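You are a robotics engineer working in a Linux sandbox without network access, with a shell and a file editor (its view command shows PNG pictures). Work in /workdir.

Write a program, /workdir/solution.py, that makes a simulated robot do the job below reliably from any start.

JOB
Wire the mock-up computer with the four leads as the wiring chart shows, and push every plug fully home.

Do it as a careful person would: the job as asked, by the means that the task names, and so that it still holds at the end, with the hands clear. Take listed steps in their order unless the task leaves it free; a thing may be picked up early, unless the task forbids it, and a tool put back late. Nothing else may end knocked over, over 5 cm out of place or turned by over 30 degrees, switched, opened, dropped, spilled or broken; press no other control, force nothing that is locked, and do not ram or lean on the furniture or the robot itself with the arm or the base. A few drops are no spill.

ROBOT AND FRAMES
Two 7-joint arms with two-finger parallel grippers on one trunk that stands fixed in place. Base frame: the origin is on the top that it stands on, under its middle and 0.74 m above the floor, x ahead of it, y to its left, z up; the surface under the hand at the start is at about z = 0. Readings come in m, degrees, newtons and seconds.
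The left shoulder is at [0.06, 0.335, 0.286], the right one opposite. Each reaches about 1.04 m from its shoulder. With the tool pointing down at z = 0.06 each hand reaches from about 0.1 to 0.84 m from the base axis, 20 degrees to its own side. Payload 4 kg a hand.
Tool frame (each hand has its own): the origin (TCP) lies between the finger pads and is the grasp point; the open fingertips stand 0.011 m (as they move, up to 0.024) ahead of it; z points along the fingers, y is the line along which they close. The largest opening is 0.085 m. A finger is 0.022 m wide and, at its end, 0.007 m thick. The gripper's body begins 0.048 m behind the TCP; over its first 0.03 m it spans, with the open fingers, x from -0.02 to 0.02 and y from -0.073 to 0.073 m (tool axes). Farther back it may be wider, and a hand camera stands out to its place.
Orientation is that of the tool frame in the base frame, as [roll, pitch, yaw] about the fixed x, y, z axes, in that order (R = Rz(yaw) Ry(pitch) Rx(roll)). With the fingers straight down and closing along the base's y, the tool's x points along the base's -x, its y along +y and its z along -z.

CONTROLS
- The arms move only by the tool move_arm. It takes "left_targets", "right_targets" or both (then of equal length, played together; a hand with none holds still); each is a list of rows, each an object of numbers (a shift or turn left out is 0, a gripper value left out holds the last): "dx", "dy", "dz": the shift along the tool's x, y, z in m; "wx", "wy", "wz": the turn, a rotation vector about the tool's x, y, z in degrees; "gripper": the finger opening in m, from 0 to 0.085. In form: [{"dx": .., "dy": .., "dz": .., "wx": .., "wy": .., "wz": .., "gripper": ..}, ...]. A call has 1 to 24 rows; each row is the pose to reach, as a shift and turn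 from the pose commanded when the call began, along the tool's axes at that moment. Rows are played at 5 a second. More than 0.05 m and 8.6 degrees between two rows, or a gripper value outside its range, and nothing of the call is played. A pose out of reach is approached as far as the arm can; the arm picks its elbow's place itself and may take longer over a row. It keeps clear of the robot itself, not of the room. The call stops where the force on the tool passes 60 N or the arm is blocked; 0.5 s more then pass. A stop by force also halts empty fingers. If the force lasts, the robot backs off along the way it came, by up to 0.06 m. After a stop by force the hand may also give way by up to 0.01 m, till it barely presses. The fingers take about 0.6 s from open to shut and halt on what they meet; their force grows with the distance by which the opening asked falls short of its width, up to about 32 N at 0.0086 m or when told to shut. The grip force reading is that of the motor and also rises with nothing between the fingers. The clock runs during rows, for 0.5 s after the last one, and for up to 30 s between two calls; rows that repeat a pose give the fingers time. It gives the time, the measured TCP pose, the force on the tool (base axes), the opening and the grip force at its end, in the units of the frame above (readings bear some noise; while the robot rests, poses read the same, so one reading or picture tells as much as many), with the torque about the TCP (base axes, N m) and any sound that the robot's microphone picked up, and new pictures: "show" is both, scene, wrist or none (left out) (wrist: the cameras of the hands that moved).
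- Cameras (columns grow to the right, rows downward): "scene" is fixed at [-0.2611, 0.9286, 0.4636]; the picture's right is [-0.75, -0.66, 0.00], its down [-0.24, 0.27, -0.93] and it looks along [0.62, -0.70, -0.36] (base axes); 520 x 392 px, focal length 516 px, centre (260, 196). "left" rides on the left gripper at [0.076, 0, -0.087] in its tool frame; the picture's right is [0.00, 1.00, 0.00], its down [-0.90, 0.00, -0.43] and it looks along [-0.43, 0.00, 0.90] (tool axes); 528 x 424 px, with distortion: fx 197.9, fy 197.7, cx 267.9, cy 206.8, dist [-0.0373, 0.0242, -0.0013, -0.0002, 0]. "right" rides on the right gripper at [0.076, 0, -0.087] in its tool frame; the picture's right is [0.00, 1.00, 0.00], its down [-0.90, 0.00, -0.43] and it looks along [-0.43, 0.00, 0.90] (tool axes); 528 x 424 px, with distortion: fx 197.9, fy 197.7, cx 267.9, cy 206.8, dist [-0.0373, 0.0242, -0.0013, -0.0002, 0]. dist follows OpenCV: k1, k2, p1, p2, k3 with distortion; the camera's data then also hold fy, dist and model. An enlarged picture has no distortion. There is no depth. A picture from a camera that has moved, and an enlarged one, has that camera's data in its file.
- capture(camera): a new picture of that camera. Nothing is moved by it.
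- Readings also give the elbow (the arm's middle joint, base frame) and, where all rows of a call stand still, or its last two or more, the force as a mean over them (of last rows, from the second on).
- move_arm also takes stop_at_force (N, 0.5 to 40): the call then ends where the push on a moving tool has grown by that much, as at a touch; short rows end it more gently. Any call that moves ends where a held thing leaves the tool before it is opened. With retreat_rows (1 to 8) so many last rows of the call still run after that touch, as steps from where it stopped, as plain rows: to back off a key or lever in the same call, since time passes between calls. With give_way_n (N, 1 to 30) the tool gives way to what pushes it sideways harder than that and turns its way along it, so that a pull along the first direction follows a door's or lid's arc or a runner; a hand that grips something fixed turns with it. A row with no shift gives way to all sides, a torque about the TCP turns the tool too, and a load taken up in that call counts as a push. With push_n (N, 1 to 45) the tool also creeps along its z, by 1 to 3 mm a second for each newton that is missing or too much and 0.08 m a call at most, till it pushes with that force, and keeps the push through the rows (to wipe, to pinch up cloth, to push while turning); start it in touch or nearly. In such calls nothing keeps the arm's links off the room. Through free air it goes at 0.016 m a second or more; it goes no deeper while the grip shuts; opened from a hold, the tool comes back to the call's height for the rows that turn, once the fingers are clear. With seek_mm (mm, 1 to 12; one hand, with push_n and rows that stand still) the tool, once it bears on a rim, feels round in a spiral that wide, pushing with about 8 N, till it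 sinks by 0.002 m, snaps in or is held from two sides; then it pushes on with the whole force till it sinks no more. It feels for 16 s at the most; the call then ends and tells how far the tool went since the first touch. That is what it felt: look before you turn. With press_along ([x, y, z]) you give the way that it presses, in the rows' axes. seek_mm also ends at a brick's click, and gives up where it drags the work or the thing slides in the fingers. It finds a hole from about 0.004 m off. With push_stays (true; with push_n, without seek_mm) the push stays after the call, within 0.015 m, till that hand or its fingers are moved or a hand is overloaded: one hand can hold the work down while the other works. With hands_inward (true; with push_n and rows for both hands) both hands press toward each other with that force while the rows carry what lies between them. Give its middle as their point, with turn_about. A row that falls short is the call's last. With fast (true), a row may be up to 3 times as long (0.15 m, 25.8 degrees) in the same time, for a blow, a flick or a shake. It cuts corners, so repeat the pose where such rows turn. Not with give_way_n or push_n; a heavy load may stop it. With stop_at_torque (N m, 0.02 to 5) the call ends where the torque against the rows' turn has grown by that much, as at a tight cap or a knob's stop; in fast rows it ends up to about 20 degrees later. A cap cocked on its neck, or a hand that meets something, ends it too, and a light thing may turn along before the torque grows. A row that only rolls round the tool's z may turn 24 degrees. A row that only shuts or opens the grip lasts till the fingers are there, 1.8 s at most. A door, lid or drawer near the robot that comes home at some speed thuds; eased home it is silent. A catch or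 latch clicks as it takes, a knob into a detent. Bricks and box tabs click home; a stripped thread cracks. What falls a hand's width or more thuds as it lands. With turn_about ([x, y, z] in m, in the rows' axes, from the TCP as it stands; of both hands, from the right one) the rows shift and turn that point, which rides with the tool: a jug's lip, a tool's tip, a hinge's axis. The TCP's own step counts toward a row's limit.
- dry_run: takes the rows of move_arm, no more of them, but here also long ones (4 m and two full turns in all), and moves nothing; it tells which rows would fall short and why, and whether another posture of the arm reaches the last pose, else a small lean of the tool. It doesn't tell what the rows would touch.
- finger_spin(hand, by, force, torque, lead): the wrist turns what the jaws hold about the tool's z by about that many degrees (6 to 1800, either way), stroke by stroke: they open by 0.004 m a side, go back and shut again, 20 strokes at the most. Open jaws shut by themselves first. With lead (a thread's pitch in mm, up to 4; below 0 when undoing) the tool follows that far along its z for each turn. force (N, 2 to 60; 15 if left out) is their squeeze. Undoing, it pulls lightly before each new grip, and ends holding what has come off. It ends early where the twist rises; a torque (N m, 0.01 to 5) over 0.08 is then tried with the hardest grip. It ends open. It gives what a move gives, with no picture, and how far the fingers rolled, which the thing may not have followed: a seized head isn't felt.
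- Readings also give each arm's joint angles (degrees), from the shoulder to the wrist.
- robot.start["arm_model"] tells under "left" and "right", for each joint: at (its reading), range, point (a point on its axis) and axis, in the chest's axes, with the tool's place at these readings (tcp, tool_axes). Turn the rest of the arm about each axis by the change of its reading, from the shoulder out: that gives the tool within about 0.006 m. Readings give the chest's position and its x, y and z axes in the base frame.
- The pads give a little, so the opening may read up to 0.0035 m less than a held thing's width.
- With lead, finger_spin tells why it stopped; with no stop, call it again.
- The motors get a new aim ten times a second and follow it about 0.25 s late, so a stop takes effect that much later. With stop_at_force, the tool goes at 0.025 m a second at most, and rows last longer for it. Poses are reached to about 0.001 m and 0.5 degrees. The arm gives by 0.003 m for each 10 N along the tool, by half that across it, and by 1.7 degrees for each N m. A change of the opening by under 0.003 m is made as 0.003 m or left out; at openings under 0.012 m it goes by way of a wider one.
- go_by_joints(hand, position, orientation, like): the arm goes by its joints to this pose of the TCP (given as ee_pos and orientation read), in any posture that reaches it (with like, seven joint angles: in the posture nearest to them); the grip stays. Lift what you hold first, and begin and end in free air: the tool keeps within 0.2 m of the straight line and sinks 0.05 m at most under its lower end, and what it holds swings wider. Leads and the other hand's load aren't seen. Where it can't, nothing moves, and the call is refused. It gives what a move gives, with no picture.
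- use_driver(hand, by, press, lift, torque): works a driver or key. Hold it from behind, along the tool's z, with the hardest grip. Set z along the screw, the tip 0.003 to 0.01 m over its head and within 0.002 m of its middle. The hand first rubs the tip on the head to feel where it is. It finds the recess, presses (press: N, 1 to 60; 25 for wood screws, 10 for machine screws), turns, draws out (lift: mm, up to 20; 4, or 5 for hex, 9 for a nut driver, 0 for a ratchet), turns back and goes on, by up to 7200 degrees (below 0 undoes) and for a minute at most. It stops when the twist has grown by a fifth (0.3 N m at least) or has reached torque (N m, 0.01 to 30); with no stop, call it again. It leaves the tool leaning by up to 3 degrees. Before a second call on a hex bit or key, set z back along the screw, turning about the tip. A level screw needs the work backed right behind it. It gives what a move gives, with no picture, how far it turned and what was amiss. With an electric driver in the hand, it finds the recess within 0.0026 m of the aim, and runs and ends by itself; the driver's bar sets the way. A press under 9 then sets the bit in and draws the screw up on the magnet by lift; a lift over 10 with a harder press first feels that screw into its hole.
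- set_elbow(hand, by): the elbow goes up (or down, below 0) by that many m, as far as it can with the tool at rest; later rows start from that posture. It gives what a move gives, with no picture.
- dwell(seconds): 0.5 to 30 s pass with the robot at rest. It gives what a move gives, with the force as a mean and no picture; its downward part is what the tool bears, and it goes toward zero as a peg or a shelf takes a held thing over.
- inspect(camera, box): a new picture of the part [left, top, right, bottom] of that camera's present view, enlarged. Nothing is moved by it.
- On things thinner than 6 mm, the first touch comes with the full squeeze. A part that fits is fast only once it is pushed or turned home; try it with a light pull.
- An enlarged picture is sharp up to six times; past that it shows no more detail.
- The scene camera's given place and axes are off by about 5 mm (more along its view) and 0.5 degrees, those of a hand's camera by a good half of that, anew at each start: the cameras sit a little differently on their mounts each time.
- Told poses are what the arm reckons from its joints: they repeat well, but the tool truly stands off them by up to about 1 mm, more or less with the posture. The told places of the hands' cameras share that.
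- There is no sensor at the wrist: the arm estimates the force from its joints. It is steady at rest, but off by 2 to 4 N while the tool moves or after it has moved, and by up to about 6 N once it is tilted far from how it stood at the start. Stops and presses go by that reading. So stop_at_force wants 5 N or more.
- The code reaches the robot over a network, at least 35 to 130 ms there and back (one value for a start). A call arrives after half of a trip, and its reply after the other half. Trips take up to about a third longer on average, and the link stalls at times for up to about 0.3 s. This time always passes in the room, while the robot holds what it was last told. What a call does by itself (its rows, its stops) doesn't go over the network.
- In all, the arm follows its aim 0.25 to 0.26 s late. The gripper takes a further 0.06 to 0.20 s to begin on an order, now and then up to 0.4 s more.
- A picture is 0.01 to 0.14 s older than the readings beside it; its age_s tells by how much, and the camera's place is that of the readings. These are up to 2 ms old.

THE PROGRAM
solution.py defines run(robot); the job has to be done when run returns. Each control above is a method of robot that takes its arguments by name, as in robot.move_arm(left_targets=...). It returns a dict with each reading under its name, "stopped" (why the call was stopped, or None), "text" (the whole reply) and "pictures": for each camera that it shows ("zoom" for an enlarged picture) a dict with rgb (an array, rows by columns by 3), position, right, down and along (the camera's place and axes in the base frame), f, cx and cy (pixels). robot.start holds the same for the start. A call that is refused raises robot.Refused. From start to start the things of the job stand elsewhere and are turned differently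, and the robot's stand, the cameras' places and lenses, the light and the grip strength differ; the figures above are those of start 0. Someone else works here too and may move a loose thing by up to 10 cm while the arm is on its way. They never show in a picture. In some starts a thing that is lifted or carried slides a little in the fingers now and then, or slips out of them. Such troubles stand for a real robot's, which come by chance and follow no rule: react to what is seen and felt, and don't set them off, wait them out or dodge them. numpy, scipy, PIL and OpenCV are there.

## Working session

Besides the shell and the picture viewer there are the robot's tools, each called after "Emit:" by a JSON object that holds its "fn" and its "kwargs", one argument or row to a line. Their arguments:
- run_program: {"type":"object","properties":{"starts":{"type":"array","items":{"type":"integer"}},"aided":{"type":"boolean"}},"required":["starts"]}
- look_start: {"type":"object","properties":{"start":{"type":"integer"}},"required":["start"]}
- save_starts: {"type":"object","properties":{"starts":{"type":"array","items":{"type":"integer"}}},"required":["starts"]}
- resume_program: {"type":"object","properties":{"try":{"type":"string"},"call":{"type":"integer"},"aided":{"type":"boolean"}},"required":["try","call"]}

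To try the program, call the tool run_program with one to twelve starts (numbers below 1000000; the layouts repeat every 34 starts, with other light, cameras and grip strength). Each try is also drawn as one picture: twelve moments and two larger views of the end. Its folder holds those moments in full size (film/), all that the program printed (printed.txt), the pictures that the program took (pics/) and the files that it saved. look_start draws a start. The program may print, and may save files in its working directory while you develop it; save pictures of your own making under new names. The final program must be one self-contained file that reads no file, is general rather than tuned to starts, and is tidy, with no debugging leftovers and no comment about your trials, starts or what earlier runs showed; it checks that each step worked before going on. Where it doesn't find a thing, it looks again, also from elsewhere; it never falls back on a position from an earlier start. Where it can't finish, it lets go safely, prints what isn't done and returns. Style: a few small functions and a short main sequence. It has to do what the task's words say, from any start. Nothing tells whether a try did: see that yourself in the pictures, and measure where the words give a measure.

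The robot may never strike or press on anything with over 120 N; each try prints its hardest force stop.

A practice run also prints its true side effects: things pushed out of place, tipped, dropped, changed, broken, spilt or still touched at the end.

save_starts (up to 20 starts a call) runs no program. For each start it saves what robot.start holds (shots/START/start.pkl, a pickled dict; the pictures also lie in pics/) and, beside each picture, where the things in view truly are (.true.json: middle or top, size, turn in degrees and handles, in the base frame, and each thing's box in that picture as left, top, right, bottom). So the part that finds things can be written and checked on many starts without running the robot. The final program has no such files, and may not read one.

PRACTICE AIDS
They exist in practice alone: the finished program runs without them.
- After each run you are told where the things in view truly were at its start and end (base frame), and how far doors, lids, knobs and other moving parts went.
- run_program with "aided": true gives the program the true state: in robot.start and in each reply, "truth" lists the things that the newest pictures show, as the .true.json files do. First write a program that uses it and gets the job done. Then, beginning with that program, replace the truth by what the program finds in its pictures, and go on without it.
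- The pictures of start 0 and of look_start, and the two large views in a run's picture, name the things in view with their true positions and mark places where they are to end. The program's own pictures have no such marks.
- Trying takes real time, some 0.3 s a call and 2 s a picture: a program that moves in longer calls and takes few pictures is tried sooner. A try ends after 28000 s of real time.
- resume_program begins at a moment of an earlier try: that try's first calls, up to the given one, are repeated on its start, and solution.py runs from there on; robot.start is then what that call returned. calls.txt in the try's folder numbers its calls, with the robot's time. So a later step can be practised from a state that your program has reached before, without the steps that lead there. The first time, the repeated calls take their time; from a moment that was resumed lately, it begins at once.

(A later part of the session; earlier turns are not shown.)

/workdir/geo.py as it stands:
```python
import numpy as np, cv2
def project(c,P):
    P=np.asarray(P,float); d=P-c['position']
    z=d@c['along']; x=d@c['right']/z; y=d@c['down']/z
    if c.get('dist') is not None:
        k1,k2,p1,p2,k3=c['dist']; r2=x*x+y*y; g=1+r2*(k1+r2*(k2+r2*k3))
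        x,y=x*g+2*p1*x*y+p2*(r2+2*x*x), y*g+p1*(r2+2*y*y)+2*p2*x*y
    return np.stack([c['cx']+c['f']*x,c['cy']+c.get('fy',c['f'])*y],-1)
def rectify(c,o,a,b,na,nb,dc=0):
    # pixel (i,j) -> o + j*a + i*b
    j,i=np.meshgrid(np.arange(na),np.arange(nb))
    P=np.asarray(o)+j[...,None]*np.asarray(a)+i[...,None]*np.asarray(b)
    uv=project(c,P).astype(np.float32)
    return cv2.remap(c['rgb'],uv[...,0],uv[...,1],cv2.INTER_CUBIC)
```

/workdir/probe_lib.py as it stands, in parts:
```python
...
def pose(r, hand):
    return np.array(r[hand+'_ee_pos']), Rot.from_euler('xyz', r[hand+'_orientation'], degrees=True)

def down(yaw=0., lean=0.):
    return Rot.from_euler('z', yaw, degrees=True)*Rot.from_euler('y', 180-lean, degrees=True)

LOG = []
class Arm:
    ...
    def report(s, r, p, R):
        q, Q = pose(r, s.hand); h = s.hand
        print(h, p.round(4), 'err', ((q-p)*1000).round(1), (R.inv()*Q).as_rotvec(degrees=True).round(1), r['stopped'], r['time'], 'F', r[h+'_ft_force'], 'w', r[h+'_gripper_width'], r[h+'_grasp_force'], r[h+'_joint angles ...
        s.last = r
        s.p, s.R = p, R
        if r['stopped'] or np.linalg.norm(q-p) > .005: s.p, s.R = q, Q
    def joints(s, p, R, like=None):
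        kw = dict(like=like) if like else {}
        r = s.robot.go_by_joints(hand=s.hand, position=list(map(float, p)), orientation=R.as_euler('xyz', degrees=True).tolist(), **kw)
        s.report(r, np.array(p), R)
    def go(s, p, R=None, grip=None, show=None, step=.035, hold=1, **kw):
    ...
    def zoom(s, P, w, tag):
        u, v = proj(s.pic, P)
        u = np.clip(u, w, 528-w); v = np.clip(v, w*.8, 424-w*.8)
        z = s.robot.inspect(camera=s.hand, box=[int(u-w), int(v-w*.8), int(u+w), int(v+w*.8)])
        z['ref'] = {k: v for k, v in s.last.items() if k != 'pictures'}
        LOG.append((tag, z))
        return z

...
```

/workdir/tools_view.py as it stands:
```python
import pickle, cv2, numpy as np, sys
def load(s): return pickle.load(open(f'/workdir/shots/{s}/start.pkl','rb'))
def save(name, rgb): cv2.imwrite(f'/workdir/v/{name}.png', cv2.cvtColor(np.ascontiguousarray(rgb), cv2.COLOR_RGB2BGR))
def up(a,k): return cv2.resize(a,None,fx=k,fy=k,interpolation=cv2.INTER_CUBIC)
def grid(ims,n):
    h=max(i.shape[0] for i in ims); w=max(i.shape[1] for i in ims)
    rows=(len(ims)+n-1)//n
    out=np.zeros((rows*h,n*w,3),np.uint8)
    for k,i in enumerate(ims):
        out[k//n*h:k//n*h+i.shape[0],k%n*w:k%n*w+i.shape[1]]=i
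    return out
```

View /workdir/v/a.png

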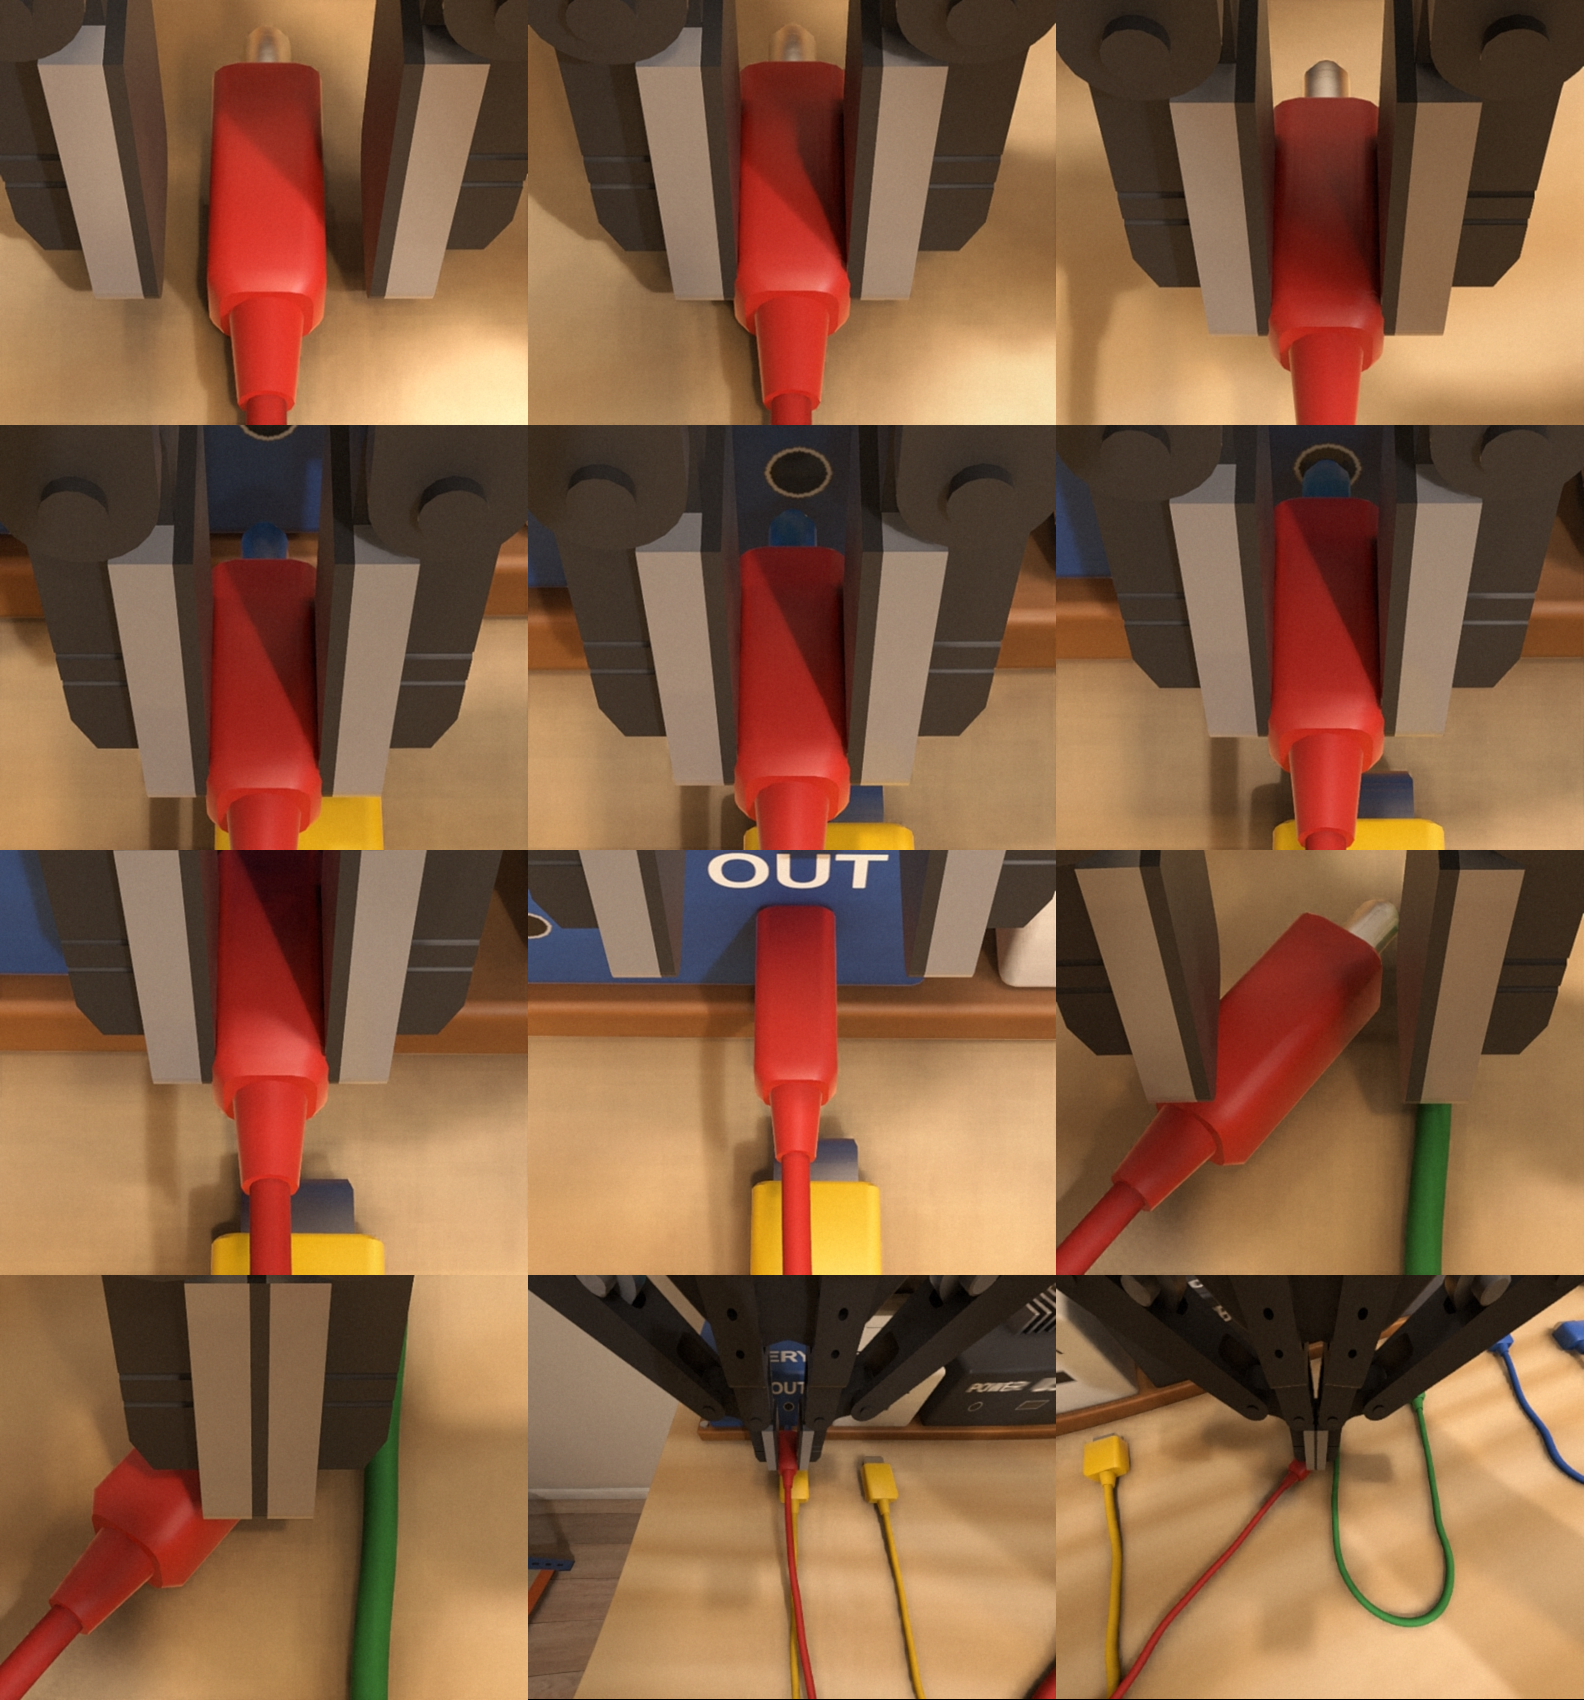

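```bash
cd /workdir; python3 - <<'E'
s=open('probe_lib.py').read()
s=s.replace("r[h+'_joint angles'])","np.round(r[h+'_joint angles']).astype(int), [l for l in r['text'].split('\\n') if l.startswith('heard')])").replace("r['stopped'], r['time']","(r['stopped'] or '')[:70], r['time']")
open('probe_lib.py','w').write(s)
E
cat probe_lib.py > solution.py; cat >> solution.py <<'E'

SOCK = dict(OUT=.245, DATA=.179, POWER=.107, USB=.069, VIDEO=.031, SOUND=-.045, MON=-.158, SPK=-.278)
PLAN = [('yellow', 'MON', 1), ('yellow', 'VIDEO', 0), ('red', 'OUT', -1), ('red', 'POWER', 0), ('blue', 'DATA', -1), ('blue', 'USB', 0), ('green', 'SOUND', -1), ('green', 'SPK', 0)]

def run(robot):
    try: main(robot)
    finally: pickle.dump(LOG, open('log.pkl', 'wb'))

def main(robot):
    T = robot.start['truth']
    t = [t for t in T if 'chart' in t['name']][0]
    rig = Rot.from_euler('z', t['yaw']+90, degrees=True); ryaw = t['yaw']+90
    O = np.array(t['centre'])*[1, 1, 0]+rig.apply([-.178, 0, 0])
    L, Rt = Arm(robot, 'left'), Arm(robot, 'right')
    Rt.go([.3, -.3, .45]) if O[1] > .2 else Rt.joints([.25, -.5, .4], down(-40))
    V = O+[-.085, 0, .21]
    L.joints(V, down(), like=[-45, 20, -45, 120, -145, -50, -20])
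    L.go(V, show='wrist')
    for k, y in SOCK.items():
        S = O+rig.apply([0, y, .035])
        yaw = dict(USB=25, VIDEO=-25).get(k, 0)
        L.go(S+down(yaw).apply([.045, 0, -.05]), down(yaw), show='wrist'); L.zoom(S, 44, 'socket '+k)
    for colour, sock, side in PLAN:
        print('==', colour, sock)
        r = L.go(V, down(), grip=.085, show='wrist')
        LOG[-1] = ('over', r)
        ps = [t for t in r['truth'] if 'plug' in t['name']]
        print([(t['name'][:3], t['centre'], t['yaw'], t['tilt'], t['foot_top_z']) for t in ps if t['centre'][2] < .03])
        ps = [t for t in ps if colour in t['name'] and not (t['centre'][2] > .03 and t['centre'][0] > O[0]-.035)]
        if not ps: continue
        t = min(ps, key=lambda t: side*t['centre'][1])
        P = np.array(t['centre']); yaw = t['yaw']+90; w, h, ln = t['size']
        yaw = (yaw+180) % 360-180
        ax = Rot.from_euler('z', yaw, degrees=True).apply([1, 0, 0])
        front = P+ax*(ln/2-(.013 if colour == 'green' else .008))
        for lean in range(0, 21, 2):
            R = down(yaw, -lean)
            G = front-ax*(.015+.029*np.tan(np.radians(lean)))
            G[2] = P[2]-h/2+.003+.011*np.sin(np.radians(lean)); G = G-R.apply([0, 0, .024])
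            if np.linalg.norm(G-R.apply([0, 0, .31])-[.06, .335, .286]) > .262: break
        L.go(G+[0, 0, .06], R, grip=.05, show='wrist'); L.zoom(P, 50, 'hover '+colour)
        L.go(G+[0, 0, .02], grip=w+.008, hold=3)
        r = L.go(G, stop_at_force=8, step=.005)
        r = L.go(L.p, grip=0, hold=4, show='wrist'); L.zoom(P, 50, 'grip '+colour)
        tip = R.inv().apply(P+ax*ln/2-L.p)
        r = L.go(L.p+[0, 0, .07])
        S = O+rig.apply([0, SOCK[sock], .035]); R = down(ryaw, -lean); n = rig.apply([1, 0, 0])
        A = S-R.apply(tip)
        L.go(A-n*.035+[0, 0, .04], R)
        r = L.go(A-n*.035, R, show='wrist'); L.zoom(S-n*.058, 50, 'held '+colour)
        if abs(r['left_gripper_width']-w) > .003: print('lost'); continue
        L.go(A-n*.008, R, show='wrist'); L.zoom(S-n*.01, 44, 'front '+colour)
        r = L.go(A+n*.006, R, stop_at_force=6, step=.002)
        print('depth', ((pose(r, 'left')[0]-A)*1000).round(1))
        r = robot.move_arm(left_targets=[{}]*4, push_n=25, seek_mm=4, press_along=R.inv().apply(n).tolist())
        print([l for l in r['text'].split('\n') if l.startswith(('heard', 'the left', 'stopped', 'left_mean', 'left_ori', 'time'))]); L.p, L.R = pose(r, 'left')
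        print('depth', ((L.p-A)*1000).round(1))
        L.go(L.p, grip=w+.008, hold=3)
        L.go(L.p+[-.005, 0, .04], show='wrist'); L.zoom(S-n*.02, 50, 'after '+colour)
        print([(t['centre'], t['yaw'], t['tilt']) for t in L.last['truth'] if 'plug' in t['name'] and colour in t['name']])
    r = L.go(V, down(), grip=.085, show='wrist'); LOG[-1] = ('over', r)
E
```

```text
(no output)
```

Emit:
{"fn": "run_program", "kwargs": {
  "starts": [0,12],
  "aided": true
}}

```text
start 0: the program ran to its end; ended at 244 s after 164 calls; force stops 0; side effects: none; picture: runs/007_start0/film.png
truly, at the start (base frame, m): yellow video lead middle [0.269, 0.594, 0.003]; yellow video plug middle [0.371, 0.626, 0.006], turned -90.0 degrees; yellow video plug middle [0.371, 0.562, 0.006], turned -90.0 degrees; red power lead middle [0.216, 0.496, 0.003]; red power plug middle [0.322, 0.488, 0.006], turned -110.0 degrees; red power plug middle [0.301, 0.431, 0.006], turned -116.0 degrees; green audio lead middle [0.259, 0.402, 0.003]; green audio plug middle [0.366, 0.378, 0.006], turned -120.0 degrees; green audio plug middle [0.333, 0.323, 0.006], turned -120.0 degrees; blue usb lead middle [0.251, 0.23, 0.003]; blue usb plug middle [0.354, 0.204, 0.005], turned -121.0 degrees; blue usb plug middle [0.321, 0.149, 0.005], turned -121.0 degrees; wiring chart middle [0.598, 0.385, 0.255], turned -90.0 degrees; yellow keycap middle [0.36, 0.01, 0.016], turned -90.0 degrees; red keycap middle [0.31, 0.01, 0.016], turned -90.0 degrees; green key switch middle [0.255, 0.032, 0.019], turned -90.0 degrees
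truly, at the end (base frame, m): yellow video lead middle [0.306, 0.321, 0.019]; yellow video plug middle [0.351, 0.471, 0.024], turned -24.0 degrees; yellow video plug middle [0.405, 0.228, 0.035], turned -88.0 degrees; red power lead middle [0.308, 0.562, 0.019]; red power plug middle [0.405, 0.63, 0.035], turned -90.0 degrees; red power plug middle [0.405, 0.493, 0.035], turned -91.0 degrees; green audio lead middle [0.323, 0.229, 0.022]; green audio plug middle [0.407, 0.341, 0.034], turned -90.0 degrees; green audio plug middle [0.404, 0.109, 0.034], turned -90.0 degrees; blue usb lead middle [0.305, 0.499, 0.017]; blue usb plug middle [0.401, 0.561, 0.033], turned -85.0 degrees; blue usb plug middle [0.405, 0.454, 0.034], turned -87.0 degrees; wiring chart middle [0.598, 0.385, 0.255], turned -90.0 degrees; green key switch middle [0.255, 0.032, 0.019], turned -90.0 degrees; yellow keycap middle [0.36, 0.01, 0.016], turned -90.0 degrees; red keycap middle [0.31, 0.01, 0.016], turned -90.0 degrees
], -91.0, 90)]
== green SPK
left [0.335 0.385 0.21 ] err [ 0.5 -0.1 -0.2] [-0.   0.2  0.3]  220.0 F [2.4, 1.1, 0.1] w 0.0852 0.1 [ -58    8  -52  121 -172  -54    3] []
[('yel', [0.398, 0.491, 0.016], -45.0, 58, [-0.005, 0.036]), ('gre', [0.384, 0.291, 0.006], -91.0, 90, [0.0, 0.011])]
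left [0.3825 0.291  0.0875] err [-0.8 -0.2  0.1] [ 0.2  0.1 -0. ]  221.8 F [0.0, -0.8, -0.8] w 0.0504 0.0 [ -22   30  -38  126 -148  -35  -39] []
left [0.3825 0.291  0.0475] err [-0.7  0.1  0.5] [ 0.2  0.1 -0. ]  223.5 F [-1.1, 0.9, 2.0] w 0.0192 0.0 [ -16   34  -31  128 -141  -27  -45] []
left [0.3825 0.291  0.0275] err [-0.4  0.2  0.5] [ 0.2  0.1 -0. ]  225.1 F [-1.3, 2.9, 0.9] w 0.0192 0.1 [ -13   37  -27  129 -138  -23  -48] []
left [0.3825 0.291  0.0275] err [-0.3  0.2  0.5] [ 0.2  0.1 -0. ]  227.0 F [-1.3, 3.1, 0.8] w 0.0108 31.9 [ -13   37  -27  129 -138  -23  -48] []
left [0.3825 0.291  0.0975] err [-0.  -0.4  0.1] [ 0.2  0.1 -0. ]  228.3 F [1.4, 0.3, -1.2] w 0.0108 32.4 [ -23   28  -40  125 -149  -37  -38] []
left [0.357  0.107  0.0965] err [-0.7  0.1  0.2] [0.4 0.2 0.1]  230.3 F [-0.7, 1.6, -0.4] w 0.0108 32.0 [  10   32  -38  117 -150  -40  -66] []
left [0.357  0.107  0.0565] err [-0.3  0.2 -0.1] [0.  0.  0.1]  231.5 F [0.1, -0.9, 1.3] w 0.0108 32.0 [  14   37  -32  119 -145  -34  -71] []
left [0.384  0.107  0.0565] err [-0.6  0.3 -0.1] [-0.1  0.  -0. ]  232.6 F [-0.8, 1.8, 1.5] w 0.0108 31.9 [  12   39  -33  115 -145  -36  -67] []
left [0.398  0.107  0.0565] err [-4.5  1.3 -0.6] [-0.3  0.5  0.1] stopped in row 9 (left hand): the force on the tool changed by as much 235.2 F [1.3, 2.4, 1.6] w 0.0108 31.2 [  11   40  -33  113 -146  -38  -66] []
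depth [ 1.5  1.3 -0.6]
['time: 238.3', 'left_orientation: [178.8, -3.8, 180.0]', 'left_mean force: [-9.85, 2.84, 2.82]', 'the left tool went since the first touch: [0.0076, -0.0002, 0.0009]', 'stopped in row 4 (left hand): it sank and bears again, or is held from two sides; the commanded pose is now the measured one']
depth [12.3  1.6  1.1]
left [0.4043 0.1086 0.0576] err [ 0.   0.  -0.1] [0.  0.1 0. ]  239.9 F [-1.4, 1.9, 0.7] w 0.0188 0.1 [   9   42  -35  108 -148  -44  -61] []
left [0.3993 0.1086 0.0976] err [ 0.4 -0.3  0.7] [0. 0. 0.]  241.1 F [0.0, 2.0, -0.8] w 0.0188 0.0 [   6   38  -39  106 -152  -50  -59] []
[([0.407, 0.341, 0.034], -90.0, 90), ([0.404, 0.109, 0.034], -90.0, 90)]
left [0.335 0.385 0.21 ] err [1.4 0.  0.9] [ 0.1  0.3 -0. ]  243.7 F [-1.1, -0.6, 0.0] w 0.0852 0.0 [ -57    8  -50  121 -173  -55    3] []

start 12: the program ran to its end; ended at 248 s after 164 calls; force stops 0; side effects: none; picture: runs/007_start12/film.png
truly, at the start (base frame, m): yellow video lead middle [0.257, 0.226, 0.003]; yellow video plug middle [0.358, 0.261, 0.006], turned -88.0 degrees; yellow video plug middle [0.36, 0.197, 0.006], turned -88.0 degrees; red power lead middle [0.268, 0.136, 0.003]; red power plug middle [0.373, 0.157, 0.006], turned -96.0 degrees; red power plug middle [0.365, 0.093, 0.006], turned -96.0 degrees; green audio lead middle [0.164, 0.091, 0.003]; green audio plug middle [0.273, 0.091, 0.006], turned -103.0 degrees; green audio plug middle [0.254, 0.031, 0.006], turned -108.0 degrees; blue usb lead middle [0.167, -0.138, 0.003]; blue usb plug middle [0.264, -0.094, 0.005], turned -83.0 degrees; blue usb plug middle [0.272, -0.158, 0.005], turned -83.0 degrees; wiring chart middle [0.598, 0.035, 0.255], turned -90.0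 degrees; green key switch middle [0.255, -0.318, 0.019], turned -90.0 degrees; yellow keycap middle [0.36, -0.34, 0.016], turned -90.0 degrees; red keycap middle [0.31, -0.34, 0.016], turned -90.0 degrees
truly, at the end (base frame, m): yellow video lead middle [0.312, -0.028, 0.019]; yellow video plug middle [0.4, 0.065, 0.035], turned -86.0 degrees; yellow video plug middle [0.405, -0.121, 0.035], turned -92.0 degrees; red power lead middle [0.306, 0.21, 0.017]; red power plug middle [0.4, 0.28, 0.032], turned -89.0 degrees; red power plug middle [0.405, 0.143, 0.035], turned -91.0 degrees; green audio lead middle [0.356, -0.129, 0.026]; green audio plug middle [0.407, -0.01, 0.034], turned -88.0 degrees; green audio plug middle [0.399, -0.24, 0.033], turned -91.0 degrees; blue usb lead middle [0.303, 0.167, 0.019]; blue usb plug middle [0.405, 0.213, 0.035], turned -90.0 degrees; blue usb plug middle [0.399, 0.108, 0.032], turned -98.0 degrees; wiring chart middle [0.598, 0.035, 0.255], turned -90.0 degrees; keypad case middle [0.305, -0.52, 0.027], turned -90.0 degrees; yellow key switch middle [0.255, -0.399, 0.019], turned -90.0 degrees; teal kit board middle [0.305, -0.52, 0.008], turned -90.0 degrees
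], -90.0, 90), ([0.262, 0.055, 0.007], 27.0, 84)]
== green SPK
left [0.335 0.035 0.21 ] err [-0.3 -0.2  0. ] [0.1 0.1 0.1]  218.5 F [-1.1, -0.7, 2.0] w 0.0853 0.0 [   9   28  -54  102 -154  -63  -72] []
[('gre', [0.262, 0.055, 0.007], 27.0, 84, [-0.001, 0.015])]
left [0.2627 0.0537 0.0885] err [0.  0.4 0. ] [-0.1 -0.2 -0.1]  222.7 F [-0.9, -1.8, 0.7] w 0.0504 0.0 [  49   26   -6  123 -176  -32 -175] []
left [0.2627 0.0537 0.0485] err [0.5 0.4 0.2] [-0.1 -0.2 -0. ]  224.3 F [-0.9, -0.6, 0.5] w 0.0192 0.1 [  50   31   -5  125 -174  -24 -176] []
left [0.2627 0.0537 0.0285] err [0.6 0.6 0.5] [-0.1 -0.2 -0. ]  225.9 F [-0.8, -0.5, 1.8] w 0.0192 0.1 [  51   34   -4  126 -174  -20 -176] []
left [0.2627 0.0537 0.0285] err [0.6 0.6 0.5] [-0.1 -0.2 -0. ]  227.8 F [-0.8, -0.7, 1.5] w 0.0108 42.5 [  50   34   -4  126 -174  -20 -176] []
left [0.2627 0.0537 0.0985] err [0.6 0.  0.8] [-0.1  0.  -0. ]  229.1 F [0.1, -0.3, -0.4] w 0.0108 42.4 [  49   24   -6  123 -176  -34 -175] []
left [ 0.357  -0.243   0.0965] err [-0.2  0.8  0. ] [-0.   0.1  0.1]  233.3 F [-1.5, 1.1, -0.2] w 0.0112 43.2 [  49   62  -37   53 -146  -74  -79] []
left [ 0.357  -0.243   0.0565] err [ 0.1 -0.1 -0.2] [ 0.   0.2 -0. ]  234.4 F [-0.7, 0.5, 0.7] w 0.0112 42.8 [  49   64  -37   55 -145  -70  -80] []
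left [ 0.384  -0.243   0.0565] err [-0.2  0.5  0.2] [ 0.   0.1 -0. ]  235.5 F [-0.7, 0.3, 1.2] w 0.0108 43.2 [  48   66  -37   51 -145  -72  -77] []
left [ 0.398  -0.243   0.0565] err [-6.4 -0.5 -0.3] [ 0.   0.2 -0. ] stopped in row 8 (left hand): the force on the tool changed by as much 237.8 F [-1.8, -0.4, 1.1] w 0.0108 42.7 [  48   67  -37   49 -145  -73  -76] []
depth [-0.4 -0.5 -0.3]
['time: 242.8', 'left_orientation: [179.6, -3.7, 179.2]', 'left_mean force: [-10.14, 0.57, 2.23]', 'the left tool went since the first touch: [0.0072, 0.002, 0.0033]', 'stopped in row 4 (left hand): it sank and bears again, or is held from two sides; the commanded pose is now the measured one']
depth [6.8 1.9 3.6]
left [ 0.3988 -0.2411  0.0601] err [ 0.   0.  -0.2] [-0.  -0.1 -0. ]  244.5 F [-1.0, 0.2, 0.4] w 0.0188 0.1 [  47   69  -39   44 -146  -78  -71] []
left [ 0.3938 -0.2411  0.1001] err [-0.8 -0.2  0.1] [-0.  -0.1 -0. ]  245.7 F [-2.2, -0.4, 0.9] w 0.0188 0.0 [  47   66  -40   42 -147  -82  -72] []
[([0.407, -0.01, 0.034], -88.0, 90), ([0.399, -0.24, 0.033], -91.0, 93)]
left [0.335 0.035 0.21 ] err [-0.6 -0.4 -0.1] [-0.   0.2  0. ]  248.3 F [-0.6, -1.1, 1.3] w 0.0853 0.1 [  11   28  -51  102 -156  -63  -71] []
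```

```bash
cd /workdir; for s in 0 12; do grep -v -E "^(left|right) \[" runs/007_start$s/printed.txt | sed -e 's/the left tool went since the first touch/went/; s/; the commanded pose.*//; s/stopped in row . (left hand)://' | grep -v "^\[('" | cut -c1-250; done; python3 -c "
from tools_view import *
from geo import *
ims=[]
for s,y in ((0,.385),(12,.035)):
  L=pickle.load(open('runs/007_start%d/log.pkl'%s,'rb'))
  ims+=[rectify(r['pictures']['left'],[.47,y+.35,.01],[0,-.00135,0],[-.00135,0,0],520,250) for t,r in L if t=='over']
save('a',grid(ims,3))
"
```

```text
== yellow MON
depth [ 0.5  0.3 -0.5]
['time: 52.8', 'left_orientation: [-179.9, -5.5, 179.9]', 'left_mean force: [-9.82, 0.87, 2.48]', 'went: [0.0103, 0.002, 0.0017]', 'heard: snap', ' it sank and bears again, or is held from two sides
depth [10.8  2.5  1.1]
[([0.315, 0.518, 0.007], -16.0, 82), ([0.405, 0.229, 0.036], -90.0, 85)]
== yellow VIDEO
depth [ 0.8 -0.5  1. ]
['time: 89.8', 'left_orientation: [180.0, -9.4, 178.3]', 'left_mean force: [-9.87, 1.11, 0.98]', 'went: [0.0044, 0.0011, 0.003]', ' it sank and bears again, or is held from two sides
depth [7.1 1.8 4.2]
[([0.399, 0.41, 0.029], -73.0, 103), ([0.405, 0.229, 0.035], -91.0, 87)]
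== red OUT
depth [ 0.1 -0.2 -0.6]
['time: 112.4', 'left_orientation: [179.4, -5.5, -179.8]', 'left_mean force: [-9.33, 1.32, 1.41]', 'went: [0.0088, -0.0003, 0.0013]', 'heard: snap', ' it sank and bears again, or is held from two sides
depth [11.4 -0.4  0.6]
[([0.405, 0.63, 0.035], -90.0, 88), ([0.305, 0.436, 0.006], -153.0, 90)]
== red POWER
depth [ 0.8  0.8 -0.1]
['time: 140.7', 'left_orientation: [-179.8, -4.2, 179.8]', 'left_mean force: [-8.07, 4.27, 2.2]', 'went: [0.0085, 0.0002, 0.0012]', 'heard: snap', ' it sank and bears again, or is held from two sides
depth [11.   0.9  1. ]
[([0.405, 0.63, 0.035], -90.0, 88), ([0.405, 0.493, 0.035], -90.0, 87)]
== blue DATA
depth [-0.2 -0.2  0.2]
['time: 166.3', 'left_orientation: [179.9, -8.6, 179.4]', 'left_mean force: [-13.53, -0.4, 1.27]', 'went: [0.0072, -0.0006, 0.001]', ' it sank and bears again, or is held from two sides
depth [ 7.7 -0.8  0.5]
[([0.401, 0.562, 0.033], -88.0, 92), ([0.295, 0.309, 0.005], -157.0, 88)]
== blue USB
depth [ 0.2 -0.1 -0.6]
['time: 193.3', 'left_orientation: [-179.3, -14.9, -180.0]', 'left_mean force: [-10.25, 1.47, 1.29]', 'went: [0.0093, 0.0005, 0.0018]', 'heard: snap', ' it sank and bears again, or is held from two sides
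depth [12.1  1.3  1.5]
[([0.401, 0.561, 0.033], -85.0, 92), ([0.405, 0.455, 0.035], -90.0, 87)]
== green SOUND
depth [ 3.8  0.9 -0.4]
['time: 215.6', 'left_orientation: [-179.4, -2.9, 179.7]', 'left_mean force: [-11.15, 2.67, 1.86]', 'went: [0.0104, 0.0003, 0.0007]', 'heard: snap', ' it sank and bears again, or is held from two sides
depth [14.7  1.4  0.5]
[([0.407, 0.341, 0.034], -90.0, 90), ([0.384, 0.291, 0.006], -91.0, 90)]
== green SPK
depth [ 1.5  1.3 -0.6]
['time: 238.3', 'left_orientation: [178.8, -3.8, 180.0]', 'left_mean force: [-9.85, 2.84, 2.82]', 'went: [0.0076, -0.0002, 0.0009]', ' it sank and bears again, or is held from two sides
depth [12.3  1.6  1.1]
[([0.407, 0.341, 0.034], -90.0, 90), ([0.404, 0.109, 0.034], -90.0, 90)]
== yellow MON
depth [-0.8 -0.6  0.2]
['time: 55.5', 'left_orientation: [179.2, -4.8, 179.7]', 'left_mean force: [-11.41, 0.29, 1.92]', 'went: [0.0104, 0.002, 0.001]', 'heard: snap', ' it sank and bears again, or is held from two sides
depth [9.4 1.3 1. ]
[([0.31, 0.169, 0.007], -6.0, 86), ([0.405, -0.121, 0.035], -90.0, 86)]
== yellow VIDEO
depth [ 1.2 -0.1  0.9]
['time: 89.3', 'left_orientation: [179.9, -9.0, 179.2]', 'left_mean force: [-12.16, -0.14, 0.6]', 'went: [0.0062, 0.0008, 0.0026]', ' it sank and bears again, or is held from two sides
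depth [8.5 1.1 3.7]
[([0.4, 0.066, 0.035], -86.0, 88), ([0.405, -0.121, 0.035], -91.0, 87)]
== red OUT
depth [-0.2 -0.6 -0.1]
['time: 117.9', 'left_orientation: [175.4, -9.2, -179.7]', 'left_mean force: [-10.99, -1.81, 0.34]', 'went: [0.0059, -0.0018, 0.0025]', ' it sank and bears again, or is held from two sides
depth [ 8.2 -2.   2.1]
[([0.4, 0.28, 0.032], -89.0, 95), ([0.368, 0.098, 0.006], -128.0, 90)]
== red POWER
depth [-0.7  0.9 -0.2]
['time: 140.9', 'left_orientation: [176.6, -5.9, 179.7]', 'left_mean force: [-11.72, 0.24, 1.53]', 'went: [0.0092, -0.0011, 0.0014]', 'heard: snap', ' it sank and bears again, or is held from two sides
depth [10.6 -0.4  0.5]
[([0.4, 0.28, 0.032], -89.0, 95), ([0.405, 0.143, 0.035], -91.0, 88)]
== blue DATA
depth [ 0.8 -0.4 -0.3]
['time: 165.2', 'left_orientation: [-179.8, -6.7, 179.6]', 'left_mean force: [-12.54, -1.17, 3.24]', 'went: [0.0105, -0.0008, 0.0018]', 'heard: snap', ' it sank and bears again, or is held from two sides
depth [11.4 -1.1  1.9]
[([0.405, 0.213, 0.035], -90.0, 86), ([0.245, -0.009, 0.007], -165.0, 84)]
== blue USB
depth [ 0.6  0.3 -0.7]
['time: 191.7', 'left_orientation: [-179.9, -9.7, 179.6]', 'left_mean force: [-14.79, 0.66, 3.43]', 'went: [0.0077, 0.0009, 0.0039]', ' it sank and bears again, or is held from two sides
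depth [8.8 0.9 4.5]
[([0.405, 0.213, 0.035], -90.0, 87), ([0.399, 0.108, 0.032], -98.0, 94)]
== green SOUND
depth [4.  0.5 0.3]
['time: 213.9', 'left_orientation: [179.9, -3.2, 179.6]', 'left_mean force: [-12.15, 1.32, 2.36]', 'went: [0.0106, 0.0002, 0.0008]', 'heard: snap', ' it sank and bears again, or is held from two sides
depth [14.8  0.8  0.8]
[([0.407, -0.009, 0.034], -90.0, 90), ([0.262, 0.055, 0.007], 27.0, 84)]
== green SPK
depth [-0.4 -0.5 -0.3]
['time: 242.8', 'left_orientation: [179.6, -3.7, 179.2]', 'left_mean force: [-10.14, 0.57, 2.23]', 'went: [0.0072, 0.002, 0.0033]', ' it sank and bears again, or is held from two sides
depth [6.8 1.9 3.6]
[([0.407, -0.01, 0.034], -88.0, 90), ([0.399, -0.24, 0.033], -91.0, 93)]
```

View /workdir/v/a.png

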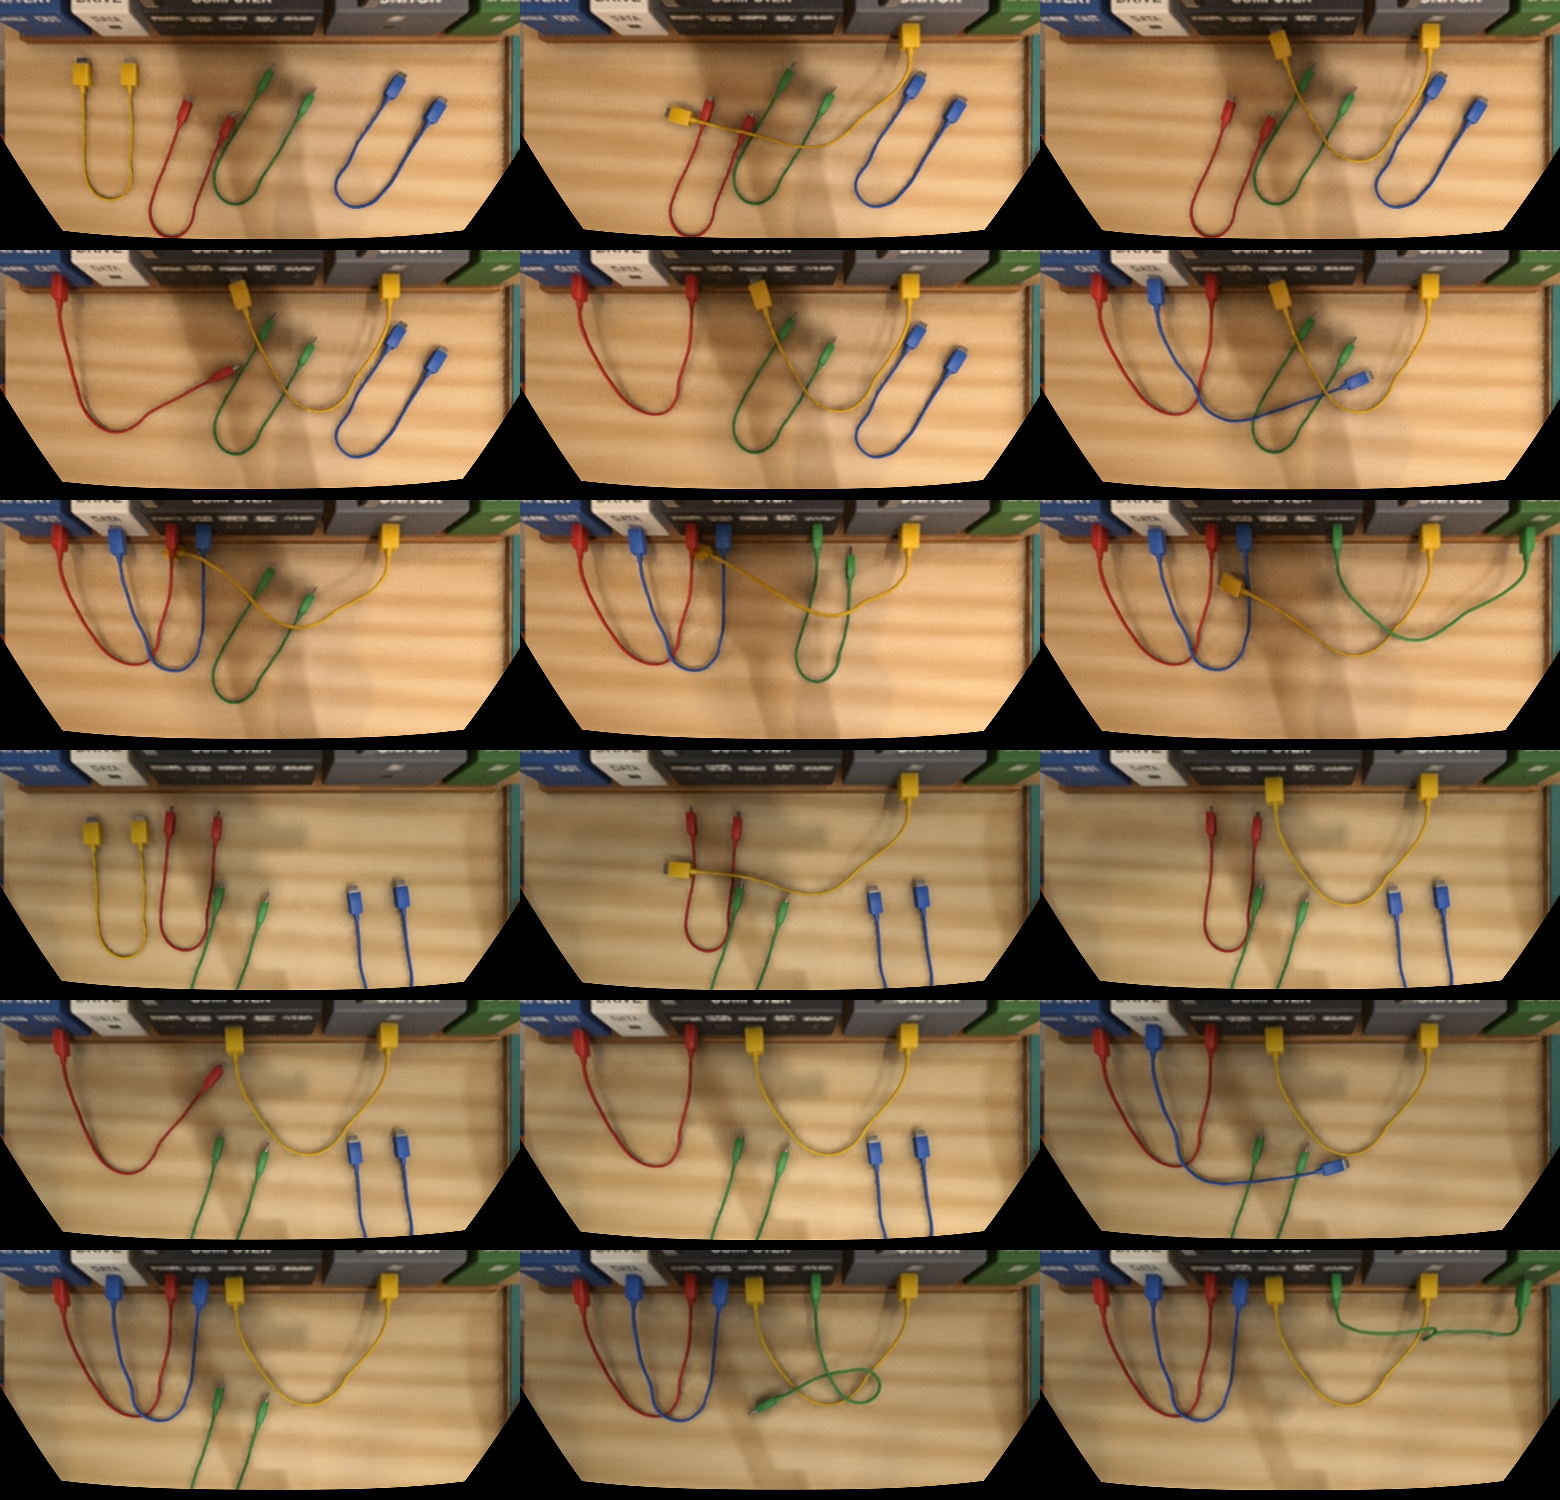

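```bash
cd /workdir; python3 -c "
from tools_view import *
L=pickle.load(open('runs/007_start12/log.pkl','rb'))
ims=[]
for k in ('hover','held','front','after'):
  z=[cv2.resize(r['pictures']['zoom']['rgb'][::-1,::-1],None,fx=.75,fy=.75,interpolation=cv2.INTER_AREA) for t,r in L if t.startswith(k)]
  ims+=[z[i] for i in (1,2,5,7)]
save('a',grid(ims,4))
"
```

```text
(no output)
```

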